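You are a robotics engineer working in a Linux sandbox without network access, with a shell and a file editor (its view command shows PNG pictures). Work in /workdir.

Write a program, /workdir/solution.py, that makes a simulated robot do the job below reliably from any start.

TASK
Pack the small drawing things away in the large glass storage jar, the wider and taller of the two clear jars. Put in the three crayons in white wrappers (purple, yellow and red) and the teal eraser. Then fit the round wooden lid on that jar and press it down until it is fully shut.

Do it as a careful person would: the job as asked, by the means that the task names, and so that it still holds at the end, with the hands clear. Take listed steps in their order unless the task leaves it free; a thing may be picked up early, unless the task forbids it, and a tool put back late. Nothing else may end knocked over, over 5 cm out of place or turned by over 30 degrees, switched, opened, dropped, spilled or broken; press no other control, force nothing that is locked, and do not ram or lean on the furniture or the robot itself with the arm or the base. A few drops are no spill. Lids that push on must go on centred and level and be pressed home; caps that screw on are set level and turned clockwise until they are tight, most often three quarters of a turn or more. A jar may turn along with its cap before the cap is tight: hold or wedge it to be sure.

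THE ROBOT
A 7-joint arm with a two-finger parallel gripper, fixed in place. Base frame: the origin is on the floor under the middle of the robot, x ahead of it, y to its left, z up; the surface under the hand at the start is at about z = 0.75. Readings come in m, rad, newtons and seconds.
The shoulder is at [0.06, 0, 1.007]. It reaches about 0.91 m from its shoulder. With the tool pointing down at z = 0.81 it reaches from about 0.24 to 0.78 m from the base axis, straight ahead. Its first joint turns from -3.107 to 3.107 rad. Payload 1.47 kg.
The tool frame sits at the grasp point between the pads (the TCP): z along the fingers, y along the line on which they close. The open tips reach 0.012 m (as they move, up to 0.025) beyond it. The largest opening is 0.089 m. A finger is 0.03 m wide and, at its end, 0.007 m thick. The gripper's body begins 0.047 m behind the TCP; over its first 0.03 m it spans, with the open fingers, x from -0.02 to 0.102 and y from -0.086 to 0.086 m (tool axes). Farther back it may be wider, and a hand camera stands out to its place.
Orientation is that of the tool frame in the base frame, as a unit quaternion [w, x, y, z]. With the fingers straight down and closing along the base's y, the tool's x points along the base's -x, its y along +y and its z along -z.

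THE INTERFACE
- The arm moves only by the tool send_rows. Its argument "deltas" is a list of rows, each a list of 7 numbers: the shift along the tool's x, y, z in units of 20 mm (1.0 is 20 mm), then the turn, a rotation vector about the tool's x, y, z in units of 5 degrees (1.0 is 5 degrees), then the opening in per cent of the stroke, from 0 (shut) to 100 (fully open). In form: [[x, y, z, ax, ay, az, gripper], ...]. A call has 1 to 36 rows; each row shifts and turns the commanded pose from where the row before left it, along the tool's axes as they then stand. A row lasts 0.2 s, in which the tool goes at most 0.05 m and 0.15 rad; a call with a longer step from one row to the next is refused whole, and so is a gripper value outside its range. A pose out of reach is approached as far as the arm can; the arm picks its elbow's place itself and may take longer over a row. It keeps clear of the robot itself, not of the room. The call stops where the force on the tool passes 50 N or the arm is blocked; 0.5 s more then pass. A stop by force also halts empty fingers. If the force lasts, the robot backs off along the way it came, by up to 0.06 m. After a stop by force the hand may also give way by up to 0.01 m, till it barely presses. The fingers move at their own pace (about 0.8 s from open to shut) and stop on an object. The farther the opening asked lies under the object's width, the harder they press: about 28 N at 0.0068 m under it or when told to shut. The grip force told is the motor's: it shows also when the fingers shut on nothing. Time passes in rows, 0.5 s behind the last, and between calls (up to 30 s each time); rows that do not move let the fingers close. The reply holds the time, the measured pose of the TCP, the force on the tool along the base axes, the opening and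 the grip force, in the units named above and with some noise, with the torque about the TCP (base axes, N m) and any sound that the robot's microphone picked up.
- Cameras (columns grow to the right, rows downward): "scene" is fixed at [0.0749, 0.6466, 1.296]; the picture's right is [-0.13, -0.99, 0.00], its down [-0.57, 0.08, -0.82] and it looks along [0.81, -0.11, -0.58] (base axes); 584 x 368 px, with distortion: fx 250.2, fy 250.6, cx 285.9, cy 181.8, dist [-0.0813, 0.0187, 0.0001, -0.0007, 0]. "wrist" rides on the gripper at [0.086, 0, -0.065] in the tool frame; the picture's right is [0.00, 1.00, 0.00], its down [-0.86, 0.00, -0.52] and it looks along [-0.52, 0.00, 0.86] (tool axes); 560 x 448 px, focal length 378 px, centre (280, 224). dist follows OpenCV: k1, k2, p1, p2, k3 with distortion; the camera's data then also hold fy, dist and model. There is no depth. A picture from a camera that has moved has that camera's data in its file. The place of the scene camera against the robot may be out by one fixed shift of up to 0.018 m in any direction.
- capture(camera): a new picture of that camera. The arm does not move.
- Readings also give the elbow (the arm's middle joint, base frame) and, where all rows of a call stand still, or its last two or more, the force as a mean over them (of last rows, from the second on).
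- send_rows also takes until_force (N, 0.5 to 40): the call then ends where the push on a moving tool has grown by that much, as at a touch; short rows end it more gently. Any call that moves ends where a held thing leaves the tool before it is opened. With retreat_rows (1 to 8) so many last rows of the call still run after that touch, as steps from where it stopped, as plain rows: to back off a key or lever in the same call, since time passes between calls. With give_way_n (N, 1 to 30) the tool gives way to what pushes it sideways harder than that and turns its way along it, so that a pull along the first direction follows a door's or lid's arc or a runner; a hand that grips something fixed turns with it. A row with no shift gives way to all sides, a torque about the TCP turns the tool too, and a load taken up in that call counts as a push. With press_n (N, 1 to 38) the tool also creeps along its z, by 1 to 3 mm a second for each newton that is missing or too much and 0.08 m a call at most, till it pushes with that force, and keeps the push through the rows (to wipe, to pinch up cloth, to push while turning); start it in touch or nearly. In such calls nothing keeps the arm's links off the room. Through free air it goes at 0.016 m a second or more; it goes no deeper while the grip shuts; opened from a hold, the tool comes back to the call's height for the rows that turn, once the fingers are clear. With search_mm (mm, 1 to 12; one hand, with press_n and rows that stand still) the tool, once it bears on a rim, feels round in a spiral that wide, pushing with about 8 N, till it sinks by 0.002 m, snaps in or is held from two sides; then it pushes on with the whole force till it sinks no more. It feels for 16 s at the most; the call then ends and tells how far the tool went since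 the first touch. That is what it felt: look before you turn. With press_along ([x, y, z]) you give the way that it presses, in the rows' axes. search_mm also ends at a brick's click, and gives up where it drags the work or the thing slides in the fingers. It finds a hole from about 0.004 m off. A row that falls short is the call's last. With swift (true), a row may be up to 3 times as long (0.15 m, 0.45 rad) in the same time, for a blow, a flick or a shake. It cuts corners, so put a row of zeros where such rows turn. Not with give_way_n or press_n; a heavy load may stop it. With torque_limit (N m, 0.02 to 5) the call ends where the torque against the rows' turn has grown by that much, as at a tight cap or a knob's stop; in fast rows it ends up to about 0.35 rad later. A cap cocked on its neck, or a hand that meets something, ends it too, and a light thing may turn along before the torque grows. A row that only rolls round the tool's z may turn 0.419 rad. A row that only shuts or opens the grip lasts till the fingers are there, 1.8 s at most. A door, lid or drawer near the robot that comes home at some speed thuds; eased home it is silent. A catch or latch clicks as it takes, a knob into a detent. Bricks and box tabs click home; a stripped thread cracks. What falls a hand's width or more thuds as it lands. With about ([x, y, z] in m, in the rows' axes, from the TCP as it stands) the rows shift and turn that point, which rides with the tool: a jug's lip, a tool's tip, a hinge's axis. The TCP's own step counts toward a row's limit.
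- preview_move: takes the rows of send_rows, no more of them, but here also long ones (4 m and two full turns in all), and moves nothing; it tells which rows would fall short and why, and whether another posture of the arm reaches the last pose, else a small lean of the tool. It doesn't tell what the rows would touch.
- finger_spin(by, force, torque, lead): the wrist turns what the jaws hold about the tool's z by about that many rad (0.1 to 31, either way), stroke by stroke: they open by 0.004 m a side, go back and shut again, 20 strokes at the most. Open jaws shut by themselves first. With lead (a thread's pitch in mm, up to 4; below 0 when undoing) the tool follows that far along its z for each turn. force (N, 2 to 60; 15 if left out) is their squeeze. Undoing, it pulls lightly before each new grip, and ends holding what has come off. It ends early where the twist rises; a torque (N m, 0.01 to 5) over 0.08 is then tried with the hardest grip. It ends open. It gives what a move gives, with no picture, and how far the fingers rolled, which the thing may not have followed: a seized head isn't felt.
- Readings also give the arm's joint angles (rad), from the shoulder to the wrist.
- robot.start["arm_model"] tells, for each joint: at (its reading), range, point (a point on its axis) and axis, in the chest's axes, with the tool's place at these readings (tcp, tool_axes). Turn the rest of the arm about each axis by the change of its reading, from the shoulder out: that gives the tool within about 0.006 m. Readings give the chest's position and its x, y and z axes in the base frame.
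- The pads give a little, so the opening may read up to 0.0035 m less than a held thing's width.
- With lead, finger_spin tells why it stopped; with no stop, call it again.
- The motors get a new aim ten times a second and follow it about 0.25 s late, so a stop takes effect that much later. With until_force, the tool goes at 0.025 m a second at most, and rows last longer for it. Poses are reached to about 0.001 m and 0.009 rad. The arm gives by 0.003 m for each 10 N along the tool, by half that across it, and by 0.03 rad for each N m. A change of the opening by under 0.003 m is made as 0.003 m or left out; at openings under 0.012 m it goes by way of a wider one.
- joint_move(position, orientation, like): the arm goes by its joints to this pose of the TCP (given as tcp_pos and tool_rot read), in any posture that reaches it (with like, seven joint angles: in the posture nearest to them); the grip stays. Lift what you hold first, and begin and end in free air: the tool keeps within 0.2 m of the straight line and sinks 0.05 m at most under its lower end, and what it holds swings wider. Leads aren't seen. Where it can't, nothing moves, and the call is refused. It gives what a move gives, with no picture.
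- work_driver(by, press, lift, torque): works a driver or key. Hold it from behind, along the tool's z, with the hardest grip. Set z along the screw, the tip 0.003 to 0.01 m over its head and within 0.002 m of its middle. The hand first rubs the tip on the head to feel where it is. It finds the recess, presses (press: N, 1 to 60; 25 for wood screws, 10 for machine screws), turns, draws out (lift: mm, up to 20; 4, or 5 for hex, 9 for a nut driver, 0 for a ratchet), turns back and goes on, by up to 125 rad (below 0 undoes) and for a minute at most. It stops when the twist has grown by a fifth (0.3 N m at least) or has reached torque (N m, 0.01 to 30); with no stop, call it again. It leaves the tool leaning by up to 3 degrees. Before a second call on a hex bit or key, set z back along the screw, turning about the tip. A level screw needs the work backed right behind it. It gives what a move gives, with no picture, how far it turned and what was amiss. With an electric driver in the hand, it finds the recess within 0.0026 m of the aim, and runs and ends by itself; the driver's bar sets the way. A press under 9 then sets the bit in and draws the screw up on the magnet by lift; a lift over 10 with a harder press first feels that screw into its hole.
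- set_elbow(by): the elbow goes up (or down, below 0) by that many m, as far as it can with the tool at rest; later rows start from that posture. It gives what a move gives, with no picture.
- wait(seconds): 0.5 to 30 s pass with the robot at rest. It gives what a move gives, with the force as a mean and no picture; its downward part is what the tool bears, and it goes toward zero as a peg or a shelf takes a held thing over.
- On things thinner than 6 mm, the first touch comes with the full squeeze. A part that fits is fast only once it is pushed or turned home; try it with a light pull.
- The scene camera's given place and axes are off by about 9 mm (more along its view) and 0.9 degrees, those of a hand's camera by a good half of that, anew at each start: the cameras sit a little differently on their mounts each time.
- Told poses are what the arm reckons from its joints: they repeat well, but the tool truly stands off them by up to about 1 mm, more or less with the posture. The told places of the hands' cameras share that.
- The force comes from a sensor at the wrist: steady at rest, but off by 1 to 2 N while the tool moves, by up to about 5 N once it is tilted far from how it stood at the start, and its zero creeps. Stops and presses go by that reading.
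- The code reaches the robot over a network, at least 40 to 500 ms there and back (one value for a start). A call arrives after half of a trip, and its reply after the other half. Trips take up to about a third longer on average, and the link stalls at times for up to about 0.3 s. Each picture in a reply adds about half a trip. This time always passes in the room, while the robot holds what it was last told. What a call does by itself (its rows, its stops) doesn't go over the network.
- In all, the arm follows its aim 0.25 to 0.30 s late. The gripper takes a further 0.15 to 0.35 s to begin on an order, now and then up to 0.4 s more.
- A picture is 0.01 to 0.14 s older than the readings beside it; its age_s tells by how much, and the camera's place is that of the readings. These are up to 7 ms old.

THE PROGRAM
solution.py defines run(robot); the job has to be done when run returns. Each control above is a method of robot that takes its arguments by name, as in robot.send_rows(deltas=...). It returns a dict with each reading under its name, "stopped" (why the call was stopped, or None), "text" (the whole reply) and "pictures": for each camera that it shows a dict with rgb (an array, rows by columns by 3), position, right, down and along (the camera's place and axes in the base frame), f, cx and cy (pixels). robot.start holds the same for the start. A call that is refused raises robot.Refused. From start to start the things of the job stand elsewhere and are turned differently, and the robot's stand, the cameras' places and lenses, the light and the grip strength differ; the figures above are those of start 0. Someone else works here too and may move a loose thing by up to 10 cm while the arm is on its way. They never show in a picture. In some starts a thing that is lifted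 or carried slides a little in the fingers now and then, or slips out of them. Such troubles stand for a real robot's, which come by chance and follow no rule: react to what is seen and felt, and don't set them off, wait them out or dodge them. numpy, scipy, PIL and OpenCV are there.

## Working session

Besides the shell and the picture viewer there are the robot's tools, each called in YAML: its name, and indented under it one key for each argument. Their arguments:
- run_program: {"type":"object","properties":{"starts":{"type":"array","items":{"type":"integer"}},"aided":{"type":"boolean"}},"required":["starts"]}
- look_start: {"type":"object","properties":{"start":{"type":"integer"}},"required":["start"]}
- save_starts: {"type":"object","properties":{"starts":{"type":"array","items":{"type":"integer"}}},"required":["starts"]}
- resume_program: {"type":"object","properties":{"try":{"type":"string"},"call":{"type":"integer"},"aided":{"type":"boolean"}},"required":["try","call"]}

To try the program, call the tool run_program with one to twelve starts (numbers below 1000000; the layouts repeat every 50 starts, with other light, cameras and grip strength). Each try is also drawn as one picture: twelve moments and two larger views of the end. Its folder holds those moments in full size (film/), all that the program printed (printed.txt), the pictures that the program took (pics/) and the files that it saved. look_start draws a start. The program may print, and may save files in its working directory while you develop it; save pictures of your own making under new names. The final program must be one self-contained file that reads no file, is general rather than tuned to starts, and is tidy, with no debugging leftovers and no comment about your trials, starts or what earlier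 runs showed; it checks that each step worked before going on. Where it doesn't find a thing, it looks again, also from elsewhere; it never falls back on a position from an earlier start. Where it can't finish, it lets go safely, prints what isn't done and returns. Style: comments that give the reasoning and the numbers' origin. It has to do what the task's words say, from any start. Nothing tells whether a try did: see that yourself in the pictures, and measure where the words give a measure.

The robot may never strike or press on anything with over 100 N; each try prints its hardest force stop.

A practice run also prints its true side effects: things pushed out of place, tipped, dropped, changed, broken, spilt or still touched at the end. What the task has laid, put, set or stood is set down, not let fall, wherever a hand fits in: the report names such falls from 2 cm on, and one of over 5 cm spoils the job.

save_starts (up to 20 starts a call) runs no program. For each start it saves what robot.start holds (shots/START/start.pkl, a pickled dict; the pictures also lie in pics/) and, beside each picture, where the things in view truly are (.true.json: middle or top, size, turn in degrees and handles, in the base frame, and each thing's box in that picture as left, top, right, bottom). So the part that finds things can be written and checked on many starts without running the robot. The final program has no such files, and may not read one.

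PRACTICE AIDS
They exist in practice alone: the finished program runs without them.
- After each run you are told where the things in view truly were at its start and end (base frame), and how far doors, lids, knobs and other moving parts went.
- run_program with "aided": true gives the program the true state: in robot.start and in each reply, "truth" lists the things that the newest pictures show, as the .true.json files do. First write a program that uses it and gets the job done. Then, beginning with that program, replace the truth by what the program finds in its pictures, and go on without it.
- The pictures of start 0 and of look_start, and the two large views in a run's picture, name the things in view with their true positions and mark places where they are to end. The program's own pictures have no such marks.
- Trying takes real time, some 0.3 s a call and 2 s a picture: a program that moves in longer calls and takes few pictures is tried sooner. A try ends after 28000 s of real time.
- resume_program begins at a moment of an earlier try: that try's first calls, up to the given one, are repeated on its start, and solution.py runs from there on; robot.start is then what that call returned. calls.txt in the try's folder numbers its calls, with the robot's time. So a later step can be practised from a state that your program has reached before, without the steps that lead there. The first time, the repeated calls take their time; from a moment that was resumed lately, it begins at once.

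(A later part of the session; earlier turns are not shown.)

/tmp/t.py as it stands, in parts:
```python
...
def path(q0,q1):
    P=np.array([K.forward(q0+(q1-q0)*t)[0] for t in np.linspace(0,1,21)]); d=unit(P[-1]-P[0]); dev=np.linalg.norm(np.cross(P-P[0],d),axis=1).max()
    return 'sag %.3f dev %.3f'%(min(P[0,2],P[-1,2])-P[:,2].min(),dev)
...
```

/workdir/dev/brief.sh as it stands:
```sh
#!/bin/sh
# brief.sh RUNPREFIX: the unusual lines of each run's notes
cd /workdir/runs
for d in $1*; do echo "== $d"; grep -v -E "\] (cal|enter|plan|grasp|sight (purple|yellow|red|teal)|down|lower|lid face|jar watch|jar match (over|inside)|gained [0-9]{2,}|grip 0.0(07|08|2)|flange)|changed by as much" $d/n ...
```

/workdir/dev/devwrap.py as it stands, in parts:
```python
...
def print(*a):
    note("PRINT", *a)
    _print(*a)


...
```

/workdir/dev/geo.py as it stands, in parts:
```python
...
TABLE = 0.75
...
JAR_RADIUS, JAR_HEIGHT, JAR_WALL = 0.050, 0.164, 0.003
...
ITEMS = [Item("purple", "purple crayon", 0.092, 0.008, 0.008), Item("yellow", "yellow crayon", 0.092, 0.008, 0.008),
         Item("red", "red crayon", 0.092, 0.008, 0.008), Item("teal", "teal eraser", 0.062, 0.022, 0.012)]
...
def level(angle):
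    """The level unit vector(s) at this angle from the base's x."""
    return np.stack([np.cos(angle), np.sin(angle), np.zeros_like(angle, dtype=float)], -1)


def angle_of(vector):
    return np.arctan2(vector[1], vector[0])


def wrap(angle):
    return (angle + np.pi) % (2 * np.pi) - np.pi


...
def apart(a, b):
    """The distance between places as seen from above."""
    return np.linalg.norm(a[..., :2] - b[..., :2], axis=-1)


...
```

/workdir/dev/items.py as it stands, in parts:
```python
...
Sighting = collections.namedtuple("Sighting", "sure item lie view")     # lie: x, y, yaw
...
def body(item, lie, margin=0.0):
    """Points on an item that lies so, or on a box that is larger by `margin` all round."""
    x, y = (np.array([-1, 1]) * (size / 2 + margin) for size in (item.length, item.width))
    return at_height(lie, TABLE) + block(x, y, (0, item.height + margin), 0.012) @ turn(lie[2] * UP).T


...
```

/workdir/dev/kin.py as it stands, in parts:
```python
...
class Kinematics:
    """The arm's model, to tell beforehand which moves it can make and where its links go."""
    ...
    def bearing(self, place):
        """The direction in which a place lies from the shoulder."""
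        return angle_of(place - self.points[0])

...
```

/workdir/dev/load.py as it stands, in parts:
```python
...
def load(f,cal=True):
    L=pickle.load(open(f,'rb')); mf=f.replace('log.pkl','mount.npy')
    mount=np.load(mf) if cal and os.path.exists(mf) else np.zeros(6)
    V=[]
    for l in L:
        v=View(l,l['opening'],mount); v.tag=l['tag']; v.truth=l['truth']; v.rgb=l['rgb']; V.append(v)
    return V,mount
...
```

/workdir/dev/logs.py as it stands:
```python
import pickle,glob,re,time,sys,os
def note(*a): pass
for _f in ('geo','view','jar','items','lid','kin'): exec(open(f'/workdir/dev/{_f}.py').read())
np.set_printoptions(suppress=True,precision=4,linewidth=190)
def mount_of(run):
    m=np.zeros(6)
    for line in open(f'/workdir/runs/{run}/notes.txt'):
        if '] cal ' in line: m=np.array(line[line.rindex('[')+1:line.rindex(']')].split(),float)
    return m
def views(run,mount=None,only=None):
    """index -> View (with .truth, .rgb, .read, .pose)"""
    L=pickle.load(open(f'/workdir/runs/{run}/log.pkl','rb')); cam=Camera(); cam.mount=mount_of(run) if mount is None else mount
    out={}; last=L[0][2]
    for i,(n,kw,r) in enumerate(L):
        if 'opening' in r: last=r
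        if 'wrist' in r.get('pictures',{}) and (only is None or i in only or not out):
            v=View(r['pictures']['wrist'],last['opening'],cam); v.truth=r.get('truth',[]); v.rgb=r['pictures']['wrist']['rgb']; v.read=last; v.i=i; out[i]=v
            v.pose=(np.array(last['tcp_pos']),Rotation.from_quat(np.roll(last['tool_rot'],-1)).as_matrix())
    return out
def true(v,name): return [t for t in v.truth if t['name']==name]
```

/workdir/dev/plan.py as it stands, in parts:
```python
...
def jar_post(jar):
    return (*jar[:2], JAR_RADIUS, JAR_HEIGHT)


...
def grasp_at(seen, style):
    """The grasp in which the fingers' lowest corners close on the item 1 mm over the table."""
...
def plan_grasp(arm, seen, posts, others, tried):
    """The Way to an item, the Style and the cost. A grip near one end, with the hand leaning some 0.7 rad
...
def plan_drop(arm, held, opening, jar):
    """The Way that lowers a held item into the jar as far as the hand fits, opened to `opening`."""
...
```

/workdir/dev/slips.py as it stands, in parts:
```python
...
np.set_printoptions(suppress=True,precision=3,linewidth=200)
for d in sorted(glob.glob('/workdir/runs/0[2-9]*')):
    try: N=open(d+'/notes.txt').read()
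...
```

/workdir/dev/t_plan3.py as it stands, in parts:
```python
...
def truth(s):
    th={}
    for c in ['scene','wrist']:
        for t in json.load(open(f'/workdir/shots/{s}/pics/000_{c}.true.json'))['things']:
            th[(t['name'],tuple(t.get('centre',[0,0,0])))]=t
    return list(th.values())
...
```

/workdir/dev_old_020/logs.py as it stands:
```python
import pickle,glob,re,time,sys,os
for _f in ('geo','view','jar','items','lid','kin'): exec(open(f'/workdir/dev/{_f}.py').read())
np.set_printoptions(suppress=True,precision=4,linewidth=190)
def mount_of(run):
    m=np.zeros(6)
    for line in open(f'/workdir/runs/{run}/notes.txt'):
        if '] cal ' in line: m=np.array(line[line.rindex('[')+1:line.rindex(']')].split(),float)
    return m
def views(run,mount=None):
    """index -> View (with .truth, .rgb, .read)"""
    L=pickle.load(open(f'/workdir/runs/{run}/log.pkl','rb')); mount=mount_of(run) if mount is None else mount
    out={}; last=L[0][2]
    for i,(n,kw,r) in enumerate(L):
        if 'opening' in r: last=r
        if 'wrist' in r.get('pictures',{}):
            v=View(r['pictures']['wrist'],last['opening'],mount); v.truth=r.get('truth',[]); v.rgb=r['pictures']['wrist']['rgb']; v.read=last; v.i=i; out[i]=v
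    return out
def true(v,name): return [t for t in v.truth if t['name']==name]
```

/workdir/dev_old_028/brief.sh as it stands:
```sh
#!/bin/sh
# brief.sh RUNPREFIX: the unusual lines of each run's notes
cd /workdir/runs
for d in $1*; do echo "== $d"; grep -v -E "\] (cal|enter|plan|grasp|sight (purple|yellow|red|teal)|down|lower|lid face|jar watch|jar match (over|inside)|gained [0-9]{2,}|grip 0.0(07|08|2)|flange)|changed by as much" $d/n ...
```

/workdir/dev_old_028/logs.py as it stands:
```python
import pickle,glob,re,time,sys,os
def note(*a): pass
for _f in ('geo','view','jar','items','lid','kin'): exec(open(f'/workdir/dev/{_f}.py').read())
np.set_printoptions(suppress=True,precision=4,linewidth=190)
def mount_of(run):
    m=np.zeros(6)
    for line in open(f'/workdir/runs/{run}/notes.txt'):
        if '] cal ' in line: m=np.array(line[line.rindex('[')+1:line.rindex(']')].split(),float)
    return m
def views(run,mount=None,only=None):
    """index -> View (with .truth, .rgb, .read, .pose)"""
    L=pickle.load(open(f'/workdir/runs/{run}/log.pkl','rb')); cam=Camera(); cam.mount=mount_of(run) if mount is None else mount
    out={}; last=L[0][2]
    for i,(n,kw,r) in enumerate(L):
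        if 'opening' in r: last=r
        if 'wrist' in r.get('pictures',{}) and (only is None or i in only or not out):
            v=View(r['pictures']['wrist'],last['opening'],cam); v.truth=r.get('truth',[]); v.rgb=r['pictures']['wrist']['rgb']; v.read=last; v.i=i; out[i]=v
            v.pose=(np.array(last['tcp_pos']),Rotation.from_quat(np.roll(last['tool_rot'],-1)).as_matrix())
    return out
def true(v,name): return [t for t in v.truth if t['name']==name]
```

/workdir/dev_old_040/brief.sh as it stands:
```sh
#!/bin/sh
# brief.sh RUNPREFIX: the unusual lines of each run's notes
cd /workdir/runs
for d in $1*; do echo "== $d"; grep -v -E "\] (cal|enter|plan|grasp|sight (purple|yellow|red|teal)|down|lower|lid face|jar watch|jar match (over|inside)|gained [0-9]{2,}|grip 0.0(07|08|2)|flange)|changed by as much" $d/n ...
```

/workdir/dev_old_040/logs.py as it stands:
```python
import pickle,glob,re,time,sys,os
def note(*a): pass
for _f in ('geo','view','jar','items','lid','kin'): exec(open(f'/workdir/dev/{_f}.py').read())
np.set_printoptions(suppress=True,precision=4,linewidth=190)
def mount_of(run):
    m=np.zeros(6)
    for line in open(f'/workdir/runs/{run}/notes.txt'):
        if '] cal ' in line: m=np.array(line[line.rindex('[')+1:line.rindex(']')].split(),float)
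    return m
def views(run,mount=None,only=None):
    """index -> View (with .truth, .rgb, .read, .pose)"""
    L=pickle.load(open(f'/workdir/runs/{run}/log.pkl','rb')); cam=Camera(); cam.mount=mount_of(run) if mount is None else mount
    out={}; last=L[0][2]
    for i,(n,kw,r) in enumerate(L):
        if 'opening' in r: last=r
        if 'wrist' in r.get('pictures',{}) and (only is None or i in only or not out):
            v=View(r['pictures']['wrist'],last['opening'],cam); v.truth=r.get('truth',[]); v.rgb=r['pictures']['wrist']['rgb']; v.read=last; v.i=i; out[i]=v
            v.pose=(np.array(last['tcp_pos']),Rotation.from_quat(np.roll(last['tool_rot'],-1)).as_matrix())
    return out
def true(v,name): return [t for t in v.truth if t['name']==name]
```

run_program:
  starts: [70,14,29,30,33,34,36,37]
  aided: true

```text
start 70: the program ran to its end; ended at 342 s after 177 calls; force stops 0; side effects: none; picture: runs/042_start70/film.png
truly, at the start (base frame, m): crayon middle [0.393, 0.365, 0.754], turned 131.0 degrees; glass storage jar middle [0.53, 0.426, 0.832], turned -79.0 degrees; crayon middle [0.354, 0.583, 0.754], turned 31.0 degrees; crayon middle [0.189, 0.474, 0.754], turned 131.0 degrees; eraser middle [0.245, 0.548, 0.756], turned 93.0 degrees
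truly, at the end (base frame, m): crayon middle [0.533, 0.424, 0.759], turned -109.0 degrees; glass storage jar middle [0.53, 0.426, 0.832], turned -79.0 degrees; crayon middle [0.525, 0.425, 0.765], turned 106.0 degrees; crayon middle [0.536, 0.429, 0.767], turned 110.0 degrees; eraser middle [0.518, 0.437, 0.772], turned 22.0 degrees; lid middle [0.53, 0.426, 0.917], turned -180.0 degrees; wooden paint box lid middle [0.662, 0.542, 0.837], turned to 112.0 degrees (shut 0.0, open 112.0); blue paintbrush middle [0.765, 0.331, 0.852], turned -5.0 degrees; glass jar middle [0.732, 0.442, 0.802], turned 135.0 degrees; bamboo slats middle [0.55, 0.622, 0.763], turned to 100.2 degrees (shut 100.0, open 0.0); bamboo slats middle [0.552, 0.62, 0.756], turned to 57.9 degrees (shut 58.0, open 0.0); bamboo slats middle [0.541, 0.632, 0.762], turned to 47.8 degrees (shut 48.0, open 0.0); green paintbrush middle [0.795, 0.288, 0.851], turned -126.0 degrees; yellow paintbrush middle [0.815, 0.334, 0.852], turned 115.0 degrees; bamboo slats middle [0.538, 0.635, 0.751], turned to -0.0 degrees (shut 30.0, open 0.0); bamboo slats middle [0.529, 0.643, 0.756], turned to -8.8 degrees (shut -9.0, open 0.0)
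truly, parts that move: wooden paint box lid turns from 0 (shut) to 112 (open) degrees: 112 at the start, 112 to 112 on the way, 112 at the end; brass hook turns from 0 (shut) to 80 (open) degrees: 80 at the start, 80 to 80 on the way, 80 at the end; bamboo slats turns from 100 (shut) to 0 (open) degrees: 100.2 at the start, 100.2 to 100.2 on the way, 100.2 at the end; bamboo slats turns from 58 (shut) to 0 (open) degrees: 57.9 at the start, 57.9 to 57.9 on the way, 57.9 at the end; bamboo slats turns from 48 (shut) to 0 (open) degrees: 47.8 at the start, 47.8 to 47.8 on the way, 47.8 at the end; bamboo slats turns from 30 (shut) to 0 (open) degrees: -0 at the start, -0 to -0 on the way, -0 at the end; bamboo slats turns from -9 (shut) to 0 (open) degrees: -8.8 at the start, -8.8 to -8.8 on the way, -8.8 at the end; bamboo slats turns from -17 (shut) to 0 (open) degrees: -17 at the start, -17 to -17 on the way, -17 at the end
done: all four things are in the jar, and it is shut

start 14: the program ran to its end; ended at 385 s after 215 calls; force stops 0; side effects: none; picture: runs/042_start14/film.png
truly, at the start (base frame, m): crayon middle [0.486, 0.486, 0.754], turned -23.0 degrees; glass storage jar middle [0.639, 0.305, 0.832], turned 67.0 degrees; crayon middle [0.246, 0.554, 0.754], turned -137.0 degrees; crayon middle [0.235, 0.423, 0.754], turned 11.0 degrees; eraser middle [0.429, 0.291, 0.756], turned 164.0 degrees
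truly, at the end (base frame, m): crayon middle [0.641, 0.307, 0.759], turned 123.0 degrees; glass storage jar middle [0.639, 0.305, 0.832], turned 67.0 degrees; crayon middle [0.636, 0.297, 0.765], turned -25.0 degrees; eraser middle [0.647, 0.31, 0.774], turned -155.0 degrees; lid middle [0.639, 0.305, 0.917], turned 157.0 degrees; blue paintbrush middle [0.765, 0.331, 0.852], turned -5.0 degrees; green paintbrush middle [0.795, 0.288, 0.851], turned -126.0 degrees; yellow paintbrush middle [0.815, 0.334, 0.852], turned 115.0 degrees; brush pot middle [0.792, 0.318, 0.805], turned 135.0 degrees; glass jar middle [0.732, 0.442, 0.802], turned 135.0 degrees; wooden paint box lid middle [0.662, 0.542, 0.837], turned to 112.0 degrees (shut 0.0, open 112.0); masking tape middle [0.912, 0.205, 0.762], turned 135.0 degrees; bamboo slats middle [0.55, 0.622, 0.763], turned to 100.2 degrees (shut 100.0, open 0.0)
truly, parts that move: wooden paint box lid turns from 0 (shut) to 112 (open) degrees: 112 at the start, 112 to 112 on the way, 112 at the end; brass hook turns from 0 (shut) to 80 (open) degrees: 80 at the start, 80 to 80 on the way, 80 at the end; water mist bottle trigger turns from 0 (shut) to 20 (open) degrees: -0 at the start, -0 to -0 on the way, -0 at the end; bamboo slats turns from 100 (shut) to 0 (open) degrees: 100.2 at the start, 100.2 to 100.2 on the way, 100.2 at the end; bamboo slats turns from 58 (shut) to 0 (open) degrees: 57.9 at the start, 57.9 to 57.9 on the way, 57.9 at the end; bamboo slats turns from 48 (shut) to 0 (open) degrees: 47.8 at the start, 47.8 to 47.8 on the way, 47.8 at the end; bamboo slats turns from -9 (shut) to 0 (open) degrees: -8.8 at the start, -8.8 to -8.8 on the way, -8.8 at the end; bamboo slats turns from -17 (shut) to 0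 (open) degrees: -17 at the start, -17 to -17 on the way, -17 at the end
yellow crayon: a swing fell short (the held thing left the tool; the commanded pose is now the measured one); trying again
done: all four things are in the jar, and it is shut

start 29: the program ran to its end; ended at 308 s after 175 calls; force stops 0; side effects: none; picture: runs/042_start29/film.png
truly, at the start (base frame, m): crayon middle [0.248, 0.336, 0.754], turned -72.0 degrees; glass storage jar middle [0.433, 0.344, 0.832], turned 62.0 degrees; crayon middle [0.354, 0.248, 0.754], turned 11.0 degrees; crayon middle [0.24, 0.474, 0.754], turned 26.0 degrees; eraser middle [0.165, 0.529, 0.756], turned 153.0 degrees; brass hook middle [0.6, 0.498, 0.899], turned to 80.0 degrees (shut 0.0, open 80.0); lid middle [0.537, 0.156, 0.763], turned 135.0 degrees
truly, at the end (base frame, m): crayon middle [0.432, 0.345, 0.759], turned -119.0 degrees; glass storage jar middle [0.434, 0.344, 0.832], turned 61.0 degrees; crayon middle [0.437, 0.341, 0.765], turned 36.0 degrees; crayon middle [0.433, 0.347, 0.767], turned 33.0 degrees; eraser middle [0.432, 0.345, 0.777], turned 40.0 degrees; lid middle [0.434, 0.344, 0.917], turned -179.0 degrees; wooden paint box lid middle [0.627, 0.506, 0.837], turned to 112.0 degrees (shut 0.0, open 112.0); glass jar middle [0.697, 0.407, 0.802], turned 135.0 degrees; bamboo slats middle [0.515, 0.587, 0.763], turned to 100.2 degrees (shut 100.0, open 0.0); bamboo slats middle [0.517, 0.585, 0.756], turned to 57.9 degrees (shut 58.0, open 0.0); bamboo slats middle [0.505, 0.596, 0.762], turned to 47.8 degrees (shut 48.0, open 0.0); bamboo slats middle [0.494, 0.608, 0.756], turned to -8.8 degrees (shut -9.0, open 0.0); bamboo slats middle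 [0.482, 0.62, 0.754], turned to -17.0 degrees (shut -17.0, open 0.0); bamboo slats middle [0.47, 0.632, 0.754], turned to 0.0 degrees (shut 30.0, open 0.0); pencil middle [0.558, 0.6, 0.754], turned 142.0 degrees; bamboo slats middle [0.454, 0.647, 0.754], turned to -33.7 degrees (shut -34.0, open 0.0)
truly, parts that move: brass hook turns from 0 (shut) to 80 (open) degrees: 80 at the start, 80 to 80 on the way, 80 at the end; wooden paint box lid turns from 0 (shut) to 112 (open) degrees: 112 at the start, 112 to 112 on the way, 112 at the end; bamboo slats turns from 100 (shut) to 0 (open) degrees: 100.2 at the start, 100.2 to 100.2 on the way, 100.2 at the end; bamboo slats turns from 58 (shut) to 0 (open) degrees: 57.9 at the start, 57.9 to 57.9 on the way, 57.9 at the end; bamboo slats turns from 48 (shut) to 0 (open) degrees: 47.8 at the start, 47.8 to 47.8 on the way, 47.8 at the end; bamboo slats turns from 30 (shut) to 0 (open) degrees: -0 at the start, -0 to -0 on the way, -0 at the end; bamboo slats turns from -9 (shut) to 0 (open) degrees: -8.8 at the start, -8.8 to -8.8 on the way, -8.8 at the end; bamboo slats turns from -17 (shut) to 0 (open) degrees: -17 at the start, -17 to -17 on the way, -17 at the end
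done: all four things are in the jar, and it is shut

start 30: the program ran to its end; ended at 354 s after 186 calls; force stops 0; side effects: none; picture: runs/042_start30/film.png
truly, at the start (base frame, m): crayon middle [0.363, 0.286, 0.754], turned 139.0 degrees; glass storage jar middle [0.49, 0.4, 0.832], turned 125.0 degrees; crayon middle [0.172, 0.61, 0.754], turned -67.0 degrees; crayon middle [0.276, 0.459, 0.754], turned 153.0 degrees; eraser middle [0.33, 0.561, 0.756], turned 173.0 degrees
truly, at the end (base frame, m): crayon middle [0.491, 0.401, 0.761], turned 168.0 degrees; glass storage jar middle [0.49, 0.4, 0.832], turned 125.0 degrees; crayon middle [0.487, 0.402, 0.769], turned -122.0 degrees; crayon middle [0.496, 0.396, 0.77], turned -116.0 degrees; eraser middle [0.472, 0.414, 0.768], turned -130.0 degrees; lid middle [0.49, 0.4, 0.917], turned -180.0 degrees; bamboo slats middle [0.55, 0.622, 0.763], turned to 100.2 degrees (shut 100.0, open 0.0); bamboo slats middle [0.541, 0.632, 0.762], turned to 47.8 degrees (shut 48.0, open 0.0); bamboo slats middle [0.529, 0.643, 0.756], turned to -8.8 degrees (shut -9.0, open 0.0); bamboo slats middle [0.517, 0.655, 0.754], turned to -17.0 degrees (shut -17.0, open 0.0); bamboo brush roll middle [0.513, 0.66, 0.751], turned 135.0 degrees; bamboo slats middle [0.505, 0.667, 0.754], turned to 0.0 degrees (shut 30.0, open 0.0); bamboo slats middle [0.49, 0.683, 0.754], turned to -33.7 degrees (shut -34.0, open 0.0); bamboo slats middle [0.487, 0.685, 0.751], turned to -0.0 degrees (shut 30.0, open 0.0); bamboo slats middle [0.478, 0.694, 0.759], turned to 33.7 degrees (shut 34.0, open 0.0); bamboo slats middle [0.466, 0.707, 0.764], turned to 2.3 degrees (shut 30.0, open 0.0)
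truly, parts that move: wooden paint box lid turns from 0 (shut) to 112 (open) degrees: 112 at the start, 112 to 112 on the way, 112 at the end; brass hook turns from 0 (shut) to 80 (open) degrees: 80 at the start, 80 to 80 on the way, 80 at the end; bamboo slats turns from 100 (shut) to 0 (open) degrees: 100.2 at the start, 100.2 to 100.2 on the way, 100.2 at the end; bamboo slats turns from 58 (shut) to 0 (open) degrees: 57.9 at the start, 57.9 to 57.9 on the way, 57.9 at the end; bamboo slats turns from 48 (shut) to 0 (open) degrees: 47.8 at the start, 47.8 to 47.8 on the way, 47.8 at the end; bamboo slats turns from 30 (shut) to 0 (open) degrees: -0 at the start, -0 to -0 on the way, -0 at the end; bamboo slats turns from -9 (shut) to 0 (open) degrees: -8.8 at the start, -8.8 to -8.8 on the way, -8.8 at the end; bamboo slats turns from -17 (shut) to 0 (open) degrees: -17 at the start, -17 to -17 on the way, -17 at the end
purple crayon: the fingers missed it; trying again
done: all four things are in the jar, and it is shut

start 33: the program ran to its end; ended at 326 s after 188 calls; force stops 0; side effects: none; picture: runs/042_start33/film.png
truly, at the start (base frame, m): crayon middle [0.424, 0.292, 0.754], turned -155.0 degrees; glass storage jar middle [0.546, 0.423, 0.832], turned -171.0 degrees; crayon middle [0.301, 0.61, 0.754], turned 137.0 degrees; crayon middle [0.404, 0.466, 0.754], turned -161.0 degrees; eraser middle [0.299, 0.411, 0.756], turned -154.0 degrees
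truly, at the end (base frame, m): crayon middle [0.55, 0.426, 0.762], turned -54.0 degrees; glass storage jar middle [0.546, 0.423, 0.832], turned -171.0 degrees; crayon middle [0.541, 0.43, 0.769], turned -147.0 degrees; crayon middle [0.532, 0.425, 0.775], turned 80.0 degrees; eraser middle [0.557, 0.412, 0.773], turned -131.0 degrees; lid middle [0.546, 0.423, 0.917], turned 179.0 degrees; brass hook middle [0.636, 0.533, 0.899], turned to 80.0 degrees (shut 0.0, open 80.0); wooden paint box lid middle [0.662, 0.542, 0.837], turned to 112.0 degrees (shut 0.0, open 112.0); blue paintbrush middle [0.765, 0.331, 0.852], turned -5.0 degrees; glass jar middle [0.732, 0.442, 0.802], turned 135.0 degrees; green paintbrush middle [0.795, 0.288, 0.851], turned -126.0 degrees; yellow paintbrush middle [0.815, 0.334, 0.852], turned 115.0 degrees; bamboo slats middle [0.55, 0.622, 0.763], turned to 100.2 degrees (shut 100.0, open 0.0); bamboo slats middle [0.552, 0.62, 0.756], turned to 57.9 degrees (shut 58.0, open 0.0); bamboo slats middle [0.541, 0.632, 0.762], turned to 47.8 degrees (shut 48.0, open 0.0); bamboo slats middle [0.538, 0.635, 0.751], turned to -0.0 degrees (shut 30.0, open 0.0)
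truly, parts that move: brass hook turns from 0 (shut) to 80 (open) degrees: 80 at the start, 80 to 80 on the way, 80 at the end; wooden paint box lid turns from 0 (shut) to 112 (open) degrees: 112 at the start, 112 to 112 on the way, 112 at the end; bamboo slats turns from 100 (shut) to 0 (open) degrees: 100.2 at the start, 100.2 to 100.2 on the way, 100.2 at the end; bamboo slats turns from 58 (shut) to 0 (open) degrees: 57.9 at the start, 57.9 to 57.9 on the way, 57.9 at the end; bamboo slats turns from 48 (shut) to 0 (open) degrees: 47.8 at the start, 47.8 to 47.8 on the way, 47.8 at the end; bamboo slats turns from -9 (shut) to 0 (open) degrees: -8.8 at the start, -8.8 to -8.8 on the way, -8.8 at the end; bamboo slats turns from 30 (shut) to 0 (open) degrees: -0 at the start, -0 to -0 on the way, -0 at the end; bamboo slats turns from -17 (shut) to 0 (open) degrees: -17 at the start, -17 to -17 on the way, -17 at the end
done: all four things are in the jar, and it is shut

start 34: the program ran to its end; ended at 418 s after 218 calls; force stops 0; side effects: none; picture: runs/042_start34/film.png
truly, at the start (base frame, m): crayon middle [0.226, 0.52, 0.754], turned 126.0 degrees; glass storage jar middle [0.493, 0.279, 0.832], turned 38.0 degrees; crayon middle [0.421, 0.426, 0.754], turned 16.0 degrees; crayon middle [0.378, 0.266, 0.754], turned -32.0 degrees; eraser middle [0.316, 0.479, 0.756], turned 109.0 degrees
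truly, at the end (base frame, m): crayon middle [0.493, 0.282, 0.759], turned 9.0 degrees; glass storage jar middle [0.493, 0.279, 0.832], turned 38.0 degrees; crayon middle [0.493, 0.279, 0.766], turned 86.0 degrees; crayon middle [0.497, 0.271, 0.772], turned 24.0 degrees; eraser middle [0.481, 0.274, 0.777], turned -154.0 degrees; lid middle [0.493, 0.279, 0.917], turned 165.0 degrees; brass hook middle [0.6, 0.498, 0.899], turned to 80.0 degrees (shut 0.0, open 80.0); blue paintbrush middle [0.73, 0.295, 0.852], turned -5.0 degrees; green paintbrush middle [0.759, 0.253, 0.851], turned -126.0 degrees; wooden paint box lid middle [0.627, 0.506, 0.837], turned to 112.0 degrees (shut 0.0, open 112.0); yellow paintbrush middle [0.78, 0.299, 0.852], turned 115.0 degrees; glass jar middle [0.697, 0.407, 0.802], turned 135.0 degrees; brush pot middle [0.757, 0.283, 0.805], turned 135.0 degrees; bamboo slats middle [0.515, 0.587, 0.763], turned to 100.2 degrees (shut 100.0, open 0.0); bamboo slats middle [0.517, 0.585, 0.756], turned to 57.9 degrees (shut 58.0, open 0.0); bamboo slats middle [0.505, 0.596, 0.762], turned to 47.8 degrees (shut 48.0, open 0.0)
truly, parts that move: brass hook turns from 0 (shut) to 80 (open) degrees: 80 at the start, 80 to 80 on the way, 80 at the end; wooden paint box lid turns from 0 (shut) to 112 (open) degrees: 112 at the start, 112 to 112 on the way, 112 at the end; bamboo slats turns from 100 (shut) to 0 (open) degrees: 100.2 at the start, 100.2 to 100.2 on the way, 100.2 at the end; bamboo slats turns from 100 (shut) to 0 (open) degrees: 100.2 at the start, 100.2 to 100.2 on the way, 100.2 at the end; bamboo slats turns from 58 (shut) to 0 (open) degrees: 57.9 at the start, 57.9 to 57.9 on the way, 57.9 at the end; bamboo slats turns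 from 48 (shut) to 0 (open) degrees: 47.8 at the start, 47.8 to 47.8 on the way, 47.8 at the end; bamboo slats turns from 34 (shut) to 0 (open) degrees: 33.7 at the start, 33.7 to 33.7 on the way, 33.7 at the end; bamboo slats turns from -34 (shut) to 0 (open) degrees: -33.7 at the start, -33.7 to -33.7 on the way, -33.7 at the end
purple crayon: it slipped out of the fingers; trying again
teal eraser: a swing fell short (the held thing left the tool; the commanded pose is now the measured one); trying again
done: all four things are in the jar, and it is shut

start 36: the program ran to its end; ended at 313 s after 174 calls; force stops 0; side effects: none; picture: runs/042_start36/film.png
truly, at the start (base frame, m): crayon middle [0.44, 0.247, 0.754], turned -24.0 degrees; glass storage jar middle [0.498, 0.427, 0.832], turned -120.0 degrees; crayon middle [0.165, 0.564, 0.754], turned -115.0 degrees; crayon middle [0.127, 0.678, 0.754], turned -99.0 degrees; eraser middle [0.328, 0.339, 0.756], turned 6.0 degrees
truly, at the end (base frame, m): crayon middle [0.497, 0.428, 0.759], turned -122.0 degrees; glass storage jar middle [0.498, 0.427, 0.832], turned -120.0 degrees; crayon middle [0.499, 0.423, 0.766], turned -167.0 degrees; crayon middle [0.498, 0.43, 0.77], turned -174.0 degrees; eraser middle [0.485, 0.447, 0.772], turned 33.0 degrees; lid middle [0.498, 0.427, 0.917], turned -177.0 degrees; wooden paint box lid middle [0.662, 0.542, 0.837], turned to 112.0 degrees (shut 0.0, open 112.0); glass jar middle [0.732, 0.442, 0.802], turned 135.0 degrees; bamboo slats middle [0.55, 0.622, 0.763], turned to 100.2 degrees (shut 100.0, open 0.0); bamboo slats middle [0.541, 0.632, 0.762], turned to 47.8 degrees (shut 48.0, open 0.0); bamboo slats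 middle [0.552, 0.62, 0.756], turned to 57.9 degrees (shut 58.0, open 0.0); bamboo slats middle [0.529, 0.643, 0.756], turned to -8.8 degrees (shut -9.0, open 0.0); bamboo slats middle [0.538, 0.635, 0.751], turned to -0.0 degrees (shut 30.0, open 0.0); bamboo slats middle [0.517, 0.655, 0.754], turned to -17.0 degrees (shut -17.0, open 0.0); pencil middle [0.594, 0.636, 0.754], turned 142.0 degrees; bamboo brush roll middle [0.513, 0.66, 0.751], turned 135.0 degrees
truly, parts that move: wooden paint box lid turns from 0 (shut) to 112 (open) degrees: 112 at the start, 112 to 112 on the way, 112 at the end; brass hook turns from 0 (shut) to 80 (open) degrees: 80 at the start, 80 to 80 on the way, 80 at the end; bamboo slats turns from 100 (shut) to 0 (open) degrees: 100.2 at the start, 100.2 to 100.2 on the way, 100.2 at the end; bamboo slats turns from 58 (shut) to 0 (open) degrees: 57.9 at the start, 57.9 to 57.9 on the way, 57.9 at the end; bamboo slats turns from 48 (shut) to 0 (open) degrees: 47.8 at the start, 47.8 to 47.8 on the way, 47.8 at the end; bamboo slats turns from 30 (shut) to 0 (open) degrees: -0 at the start, -0 to -0 on the way, -0 at the end; bamboo slats turns from -9 (shut) to 0 (open) degrees: -8.8 at the start, -8.8 to -8.8 on the way, -8.8 at the end; bamboo slats turns from -17 (shut) to 0 (open) degrees: -17 at the start, -17 to -17 on the way, -17 at the end
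done: all four things are in the jar, and it is shut

start 37: the program ran to its end; ended at 362 s after 189 calls; force stops 0; side effects: none; picture: runs/042_start37/film.png
truly, at the start (base frame, m): crayon middle [0.276, 0.418, 0.754], turned -116.0 degrees; glass storage jar middle [0.547, 0.38, 0.832], turned 118.0 degrees; crayon middle [0.421, 0.337, 0.754], turned -103.0 degrees; crayon middle [0.407, 0.504, 0.754], turned -176.0 degrees; eraser middle [0.179, 0.617, 0.756], turned -108.0 degrees
truly, at the end (base frame, m): glass storage jar middle [0.548, 0.38, 0.832], turned 118.0 degrees; crayon middle [0.54, 0.385, 0.77], turned -127.0 degrees; crayon middle [0.554, 0.37, 0.772], turned -146.0 degrees; eraser middle [0.56, 0.383, 0.776], turned -140.0 degrees; lid middle [0.548, 0.38, 0.917], turned 176.0 degrees; wooden paint box lid middle [0.662, 0.542, 0.837], turned to 112.0 degrees (shut 0.0, open 112.0); blue paintbrush middle [0.765, 0.331, 0.852], turned -5.0 degrees; glass jar middle [0.732, 0.442, 0.802], turned 135.0 degrees; green paintbrush middle [0.795, 0.288, 0.851], turned -126.0 degrees; yellow paintbrush middle [0.815, 0.334, 0.852], turned 115.0 degrees; brush pot middle [0.792, 0.318, 0.805], turned 135.0 degrees; bamboo slats middle [0.55, 0.622, 0.763], turned to 100.2 degrees (shut 100.0, open 0.0); bamboo slats middle [0.552, 0.62, 0.756], turned to 57.9 degrees (shut 58.0, open 0.0); bamboo slats middle [0.541, 0.632, 0.762], turned to 47.8 degrees (shut 48.0, open 0.0); bamboo slats middle [0.538, 0.635, 0.751], turned to -0.0 degrees (shut 30.0, open 0.0); bamboo slats middle [0.529, 0.643, 0.756], turned to -8.8 degrees (shut -9.0, open 0.0)
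truly, parts that move: wooden paint box lid turns from 0 (shut) to 112 (open) degrees: 112 at the start, 112 to 112 on the way, 112 at the end; brass hook turns from 0 (shut) to 80 (open) degrees: 80 at the start, 80 to 80 on the way, 80 at the end; bamboo slats turns from 100 (shut) to 0 (open) degrees: 100.2 at the start, 100.2 to 100.2 on the way, 100.2 at the end; bamboo slats turns from 58 (shut) to 0 (open) degrees: 57.9 at the start, 57.9 to 57.9 on the way, 57.9 at the end; bamboo slats turns from 48 (shut) to 0 (open) degrees: 47.8 at the start, 47.8 to 47.8 on the way, 47.8 at the end; bamboo slats turns from 30 (shut) to 0 (open) degrees: -0 at the start, -0 to -0 on the way, -0 at the end; bamboo slats turns from -9 (shut) to 0 (open) degrees: -8.8 at the start, -8.8 to -8.8 on the way, -8.8 at the end; bamboo slats turns from -17 (shut) to 0 (open) degrees: -17 at the start, -17 to -17 on the way, -17 at the end
purple crayon: the fingers missed it; trying again
done: all four things are in the jar, and it is shut
```

```bash
cd /workdir; sed -i "s#glob.glob('/workdir/runs/0\[2-9\]\*')#glob.glob('/workdir/runs/'+sys.argv[1]+'*')#" dev/slips.py; python3 dev/slips.py 042; cat > dev/injar.py <<'EOF'
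import pickle,glob,sys,numpy as np
for d in sorted(glob.glob('/workdir/runs/'+sys.argv[1]+'*')):
    L=pickle.load(open(d+'/log.pkl','rb')); best=(0,0,0)
    for i,(n,kw,r) in enumerate(L):
        T=r.get('truth',[]); J=[t['centre'] for t in T if t['name']=='glass storage jar']
        if not J: continue
        ins=lambda name:sum(np.hypot(*(np.array(t['centre'])-J[0])[:2])<0.047 and t['centre'][2]<0.82 for t in T if t['name']==name)
        best=max(best,(ins('crayon')+ins('eraser'),ins('crayon'),i))
    print(d[14:],best)
EOF
python3 dev/injar.py 042; python3 dev/injar.py 041; grep -h "\] lift" runs/042*/notes.txt | head -40 | cut -c1-80; dev/brief.sh 042_start14 | head -30
```

```text
042_start14 crayon joint_move call 2 t 5.6 h 0.33 inset0 0.131 tcp moved [0.103 0.034] item moved [0.125 0.001 0.   ] thud
042_start34 crayon send_rows call 1 t 1.6 h 0.12 inset0 0.142 tcp moved [-0.001 -0.001] item moved [ 0.006 -0.002  0.   ] 
042_start34 eraser joint_move call 2 t 5.0 h 0.32 inset0 0.177 tcp moved [ 0.053 -0.037] item moved [ 0.057 -0.06   0.   ] thud
042_start14 (4, 3, 215)
042_start29 (4, 3, 175)
042_start30 (4, 3, 186)
042_start33 (4, 3, 187)
042_start34 (4, 3, 218)
042_start36 (4, 3, 174)
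042_start37 (4, 3, 189)
042_start70 (4, 3, 177)
041_start14 (np.int64(3), np.int64(2), 224)
041_start16 (4, 3, 224)
041_start18 (4, 3, 209)
041_start50 (4, 3, 244)
041_start55 (4, 3, 174)
041_start56 (4, 3, 258)
041_start65 (4, 3, 178)
041_start70 (4, 3, 704)
[30] lift 0.241 None
[55] lift 0.103 [0.0166 0.0577 0.04  ]
[78] lift 0.198 None
[103] lift 0.0159 [0.0844 0.0853 0.04  ]
[127] lift 0.0628 [0.0633 0.064  0.04  ]
[30] lift 0.0422 [0.0844 0.0853 0.04  ]
[54] lift 0.0306 [ 0.1174 -0.0249  0.04  ]
[78] lift 0.0924 [0.0422 0.0427 0.04  ]
[102] lift 0.114 [0.0575 0.0172 0.04  ]
[43] lift 0.0892 [0.0575 0.0172 0.04  ]
[67] lift 0.107 [0.0211 0.0213 0.04  ]
[91] lift 0.0760 [0.0422 0.0426 0.04  ]
[115] lift 0.183 None
[30] lift 0.0452 [0.115  0.0343 0.04  ]
[54] lift 0.210 None
[93] lift 0.155 None
[117] lift 0.0487 [0.0633 0.0639 0.04  ]
[30] lift 0.139 None
[53] lift 0.149 None
[77] lift 0.189 None
[101] lift 0.0625 [0.0251 0.0864 0.04  ]
[125] lift 0.168 None
[148] lift 0.160 None
[30] lift 0.0389 [0.0862 0.0257 0.04  ]
[56] lift 0.0555 [0.0634 0.0639 0.04  ]
[80] lift 0.113 [0.0211 0.0213 0.04  ]
[104] lift 0.0303 [0.0333 0.1153 0.04  ]
[44] lift 0.0495 [0.0635 0.0638 0.04  ]
[68] lift 0.0777 [0.0423 0.0425 0.04  ]
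[92] lift 0.189 None
[116] lift 0.109 [0.0212 0.0213 0.04  ]
[30] lift 0.100 [ 0.0587 -0.0126  0.04  ]
[54] lift 0.202 None
[79] lift 0.0321 [0.1151 0.0341 0.04  ]
[104] lift 0.113 [0.0212 0.0213 0.04  ]
== 042_start14
[19] jar [0.6375 0.3061 0.75  ] [0.6378 0.3061 0.75  ] 0.815 9.493 False
[30] lift 0.241 None
[55] lift 0.103 [0.0166 0.0577 0.04  ]
[57]    stopped: the held thing left the tool; the commanded pose is now the measured one
[57]     heard: thud
stopped: the held thing left the tool; the comma
[57] PRINT yellow crayon: a swing fell short (the held thing left the tool; the commanded pose is now the measured one); trying again
[78] lift 0.198 None
[103] lift 0.0159 [0.0844 0.0853 0.04  ]
[127] lift 0.0628 [0.0633 0.064  0.04  ]
[144] sight lid [0.5722 0.1922 0.775 ] 1.000 (np.float64(0.10553881680939402), np.float64(45.52989491212984))
[144] push [0.5722 0.1922 0.775 ] [ 0.0785 -0.0771  0.    ] (3.141592653589793, 0.05, 0) [ 0.4745  0.1524  0.0001  1.5606 -0.      1.4287  1.2506]
[158] sight lid [0.6502 0.1158 0.775 ] 1.000 (np.float64(0.10704999834443422), np.float64(45.61024820852171))
[158] push [0.6502 0.1158 0.775 ] [-0.0609 -0.0622  0.    ] (3.141592653589793, 0.05, 0) [ 0.2512  0.5677 -0.      0.9636  0.0001  1.6103  2.5966]
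[172] sight lid [0.5889 0.0545 0.775 ] 1.000 (np.float64(0.019800621405151837), np.float64(45.425059033590024))
[172] pinch [0.    0.    0.054] 55.425 [-0.784  -0.1251  0.1692  2.2989  1.5808  1.5932  2.5367]
[177] at lid [-0.0005 -0.0004  0.0005] [0.4, -0.3, -0.5] [-0.656  0.864  0.166  2.11   1.613  1.442  1.733]
[181] in jaws [0.0004 0.     0.0548] 1.000
[184] in jaws [0.0003 0.     0.0543] 1.000
[184] jar match beside 0.584 1.090
[186] hinge 50.000 [ 0.0001  0.0002 -0.0007] [0.8, 0.0, -1.1] [-0.264  0.463  0.456  1.915  1.435  0.962  2.447]
[195] lid on jar [0.0007 0.0012 0.181 ] 1.000
[203] feel [ 0.     -0.0002  0.0006] [0.2, -0.3, -0.3]
[207] press 12 [-0.0008 -0.001  -0.0003] [-0.0001  0.0004 -0.0009] [0.6, 1.3, 10.9] False
[208]     heard: snap
[208] press 20 [-0.0005 -0.0006 -0.0006] [ 0.0002  0.0008 -0.0012] [-1.4, 1.1, 19.4] True
[209] press 28 [-0.0005 -0.0006 -0.0006] [ 0.0002  0.0008 -0.0012] [-4.4, -0.3, 27.7] True
[215] feel [-0.0002 -0.0005 -0.0007] [0.8, -0.3, 0.0]
[216] PRINT done: all four things are in the jar, and it is shut
```

```bash
cd /workdir; cat > dev/t_plan4.py <<'EOF'
import sys,json; sys.path.insert(0,'/workdir/dev')
exec(open('/workdir/dev/t_plan3.py').read().split('rng=')[0])
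rng=np.random.default_rng(int(sys.argv[1]))
for s in range(int(sys.argv[1]),int(sys.argv[2])):
    st=pickle.load(open(f'/workdir/shots/{s}/start.pkl','rb')); K=Kinematics(st); T=truth(s)
    J=np.array([t for t in T if t['name']=='glass storage jar'][0]['centre']); J[2]=TABLE
    for item in (ITEMS[0],ITEMS[3])*2:
        while True:
            a=rng.uniform(-np.pi,np.pi); lie=np.r_[(J+rng.uniform(0.05,0.11)*level(K.bearing(J)+a))[:2],rng.uniform(0,7)]
            gap=apart(body(item,lie),J).min()-JAR_RADIUS
            if 0<gap<0.015: break
        seen=Sighting(1,item,lie,None)
        tag='%d %s gap %2.0f side %4.0f toj %3.0f'%(s,item.colour,1000*gap,np.degrees(a),np.degrees(abs(wrap(2*(lie[2]-angle_of(J[:2]-lie[:2])))/2)))
        try: way,style,cost=plan_grasp(K,seen,[jar_post(J)],[],[])
        except Trouble: print(tag,'NONE',flush=True); continue
        try: w=plan_drop(K,grasp_at(seen,style).held,item.width+0.012,J); d=''
        except Trouble: d='NODROP'
        print(tag,'cost %.1f'%cost,d,flush=True)
EOF
(timeout 560 python3 dev/t_plan4.py 0 20 > v/l0.txt 2>&1 & timeout 560 python3 dev/t_plan4.py 20 40 > v/l1.txt 2>&1 & wait); cat v/l0.txt v/l1.txt > v/l2.txt; for c in purple teal; do echo $c $(grep -c $c v/l2.txt) $(grep $c v/l2.txt | grep -c NO); done; grep NO v/l2.txt | sort -k2,2 -k6,6n | paste - - | head -50
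```

```text
purple 80 23
teal 80 39
24 purple gap  2 side -167 toj  86 NONE	15 purple gap 10 side -125 toj  86 NONE
26 purple gap 14 side  -98 toj  87 NONE	35 purple gap  3 side  -74 toj  52 NONE
25 purple gap  4 side  -43 toj  52 NONE	17 purple gap  1 side  -38 toj   9 NONE
8 purple gap 13 side  -38 toj   7 NONE	6 purple gap  5 side  -27 toj  42 NONE
16 purple gap  4 side  -26 toj   3 NONE	15 purple gap  1 side  -25 toj  71 NONE
12 purple gap  0 side  -22 toj   6 NONE	21 purple gap  3 side  -15 toj  13 NONE
31 purple gap  2 side  -11 toj  70 NONE	14 purple gap  8 side  -10 toj  14 NONE
21 purple gap 13 side   -7 toj  66 NONE	34 purple gap  2 side    6 toj  83 NONE
36 purple gap  7 side   17 toj  62 NONE	27 purple gap 12 side   31 toj  44 NONE
0 purple gap  0 side   49 toj  55 NONE	10 purple gap 13 side   76 toj  32 NONE
35 purple gap  1 side  130 toj  60 NONE	2 purple gap  3 side  156 toj  83 NONE
5 purple gap  1 side  178 toj  10 NONE	3 teal gap 12 side -165 toj   8 NONE
25 teal gap  1 side -164 toj  76 NONE	4 teal gap 12 side -159 toj  87 NONE
30 teal gap  2 side  -95 toj  68 NONE	22 teal gap  2 side  -87 toj  83 NONE
38 teal gap  7 side  -77 toj  68 NONE	0 teal gap  5 side  -72 toj  61 NONE
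20 teal gap  8 side  -62 toj  48 NONE	11 teal gap  7 side  -50 toj  46 NONE
10 teal gap  7 side  -47 toj  45 NONE	26 teal gap  9 side  -42 toj  46 NONE
2 teal gap  5 side  -27 toj  26 NONE	36 teal gap  5 side  -21 toj  10 NONE
36 teal gap  7 side  -12 toj  17 NONE	18 teal gap  9 side  -11 toj  86 NONE
38 teal gap  9 side   -2 toj  17 NONE	13 teal gap  1 side    4 toj  87 NONE
28 teal gap 11 side   11 toj  14 NONE	30 teal gap 11 side   13 toj  42 NONE
11 teal gap  4 side   16 toj  13 NONE	23 teal gap 13 side   17 toj  15 NONE
37 teal gap  1 side   18 toj  73 NONE	17 teal gap  6 side   24 toj  21 NONE
33 teal gap  1 side   28 toj  13 NONE	0 teal gap 11 side   38 toj  22 NONE
14 teal gap  7 side   40 toj  17 NONE	20 teal gap  1 side   42 toj  31 NONE
12 teal gap  2 side   55 toj  76 NONE	14 teal gap  9 side   56 toj  29 NONE
24 teal gap  9 side   60 toj  15 NONE	35 teal gap  3 side   61 toj  67 NONE
13 teal gap  2 side   62 toj  31 NONE	39 teal gap 13 side   62 toj  84 NONE
1 teal gap  0 side   68 toj  55 NONE	7 teal gap  2 side   71 toj  65 NONE
16 teal gap 13 side   79 toj  87 NONE	37 teal gap 15 side   83 toj  86 NONE
22 teal gap  9 side  137 toj  77 NONE	9 teal gap  5 side  177 toj  88 NONE
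```

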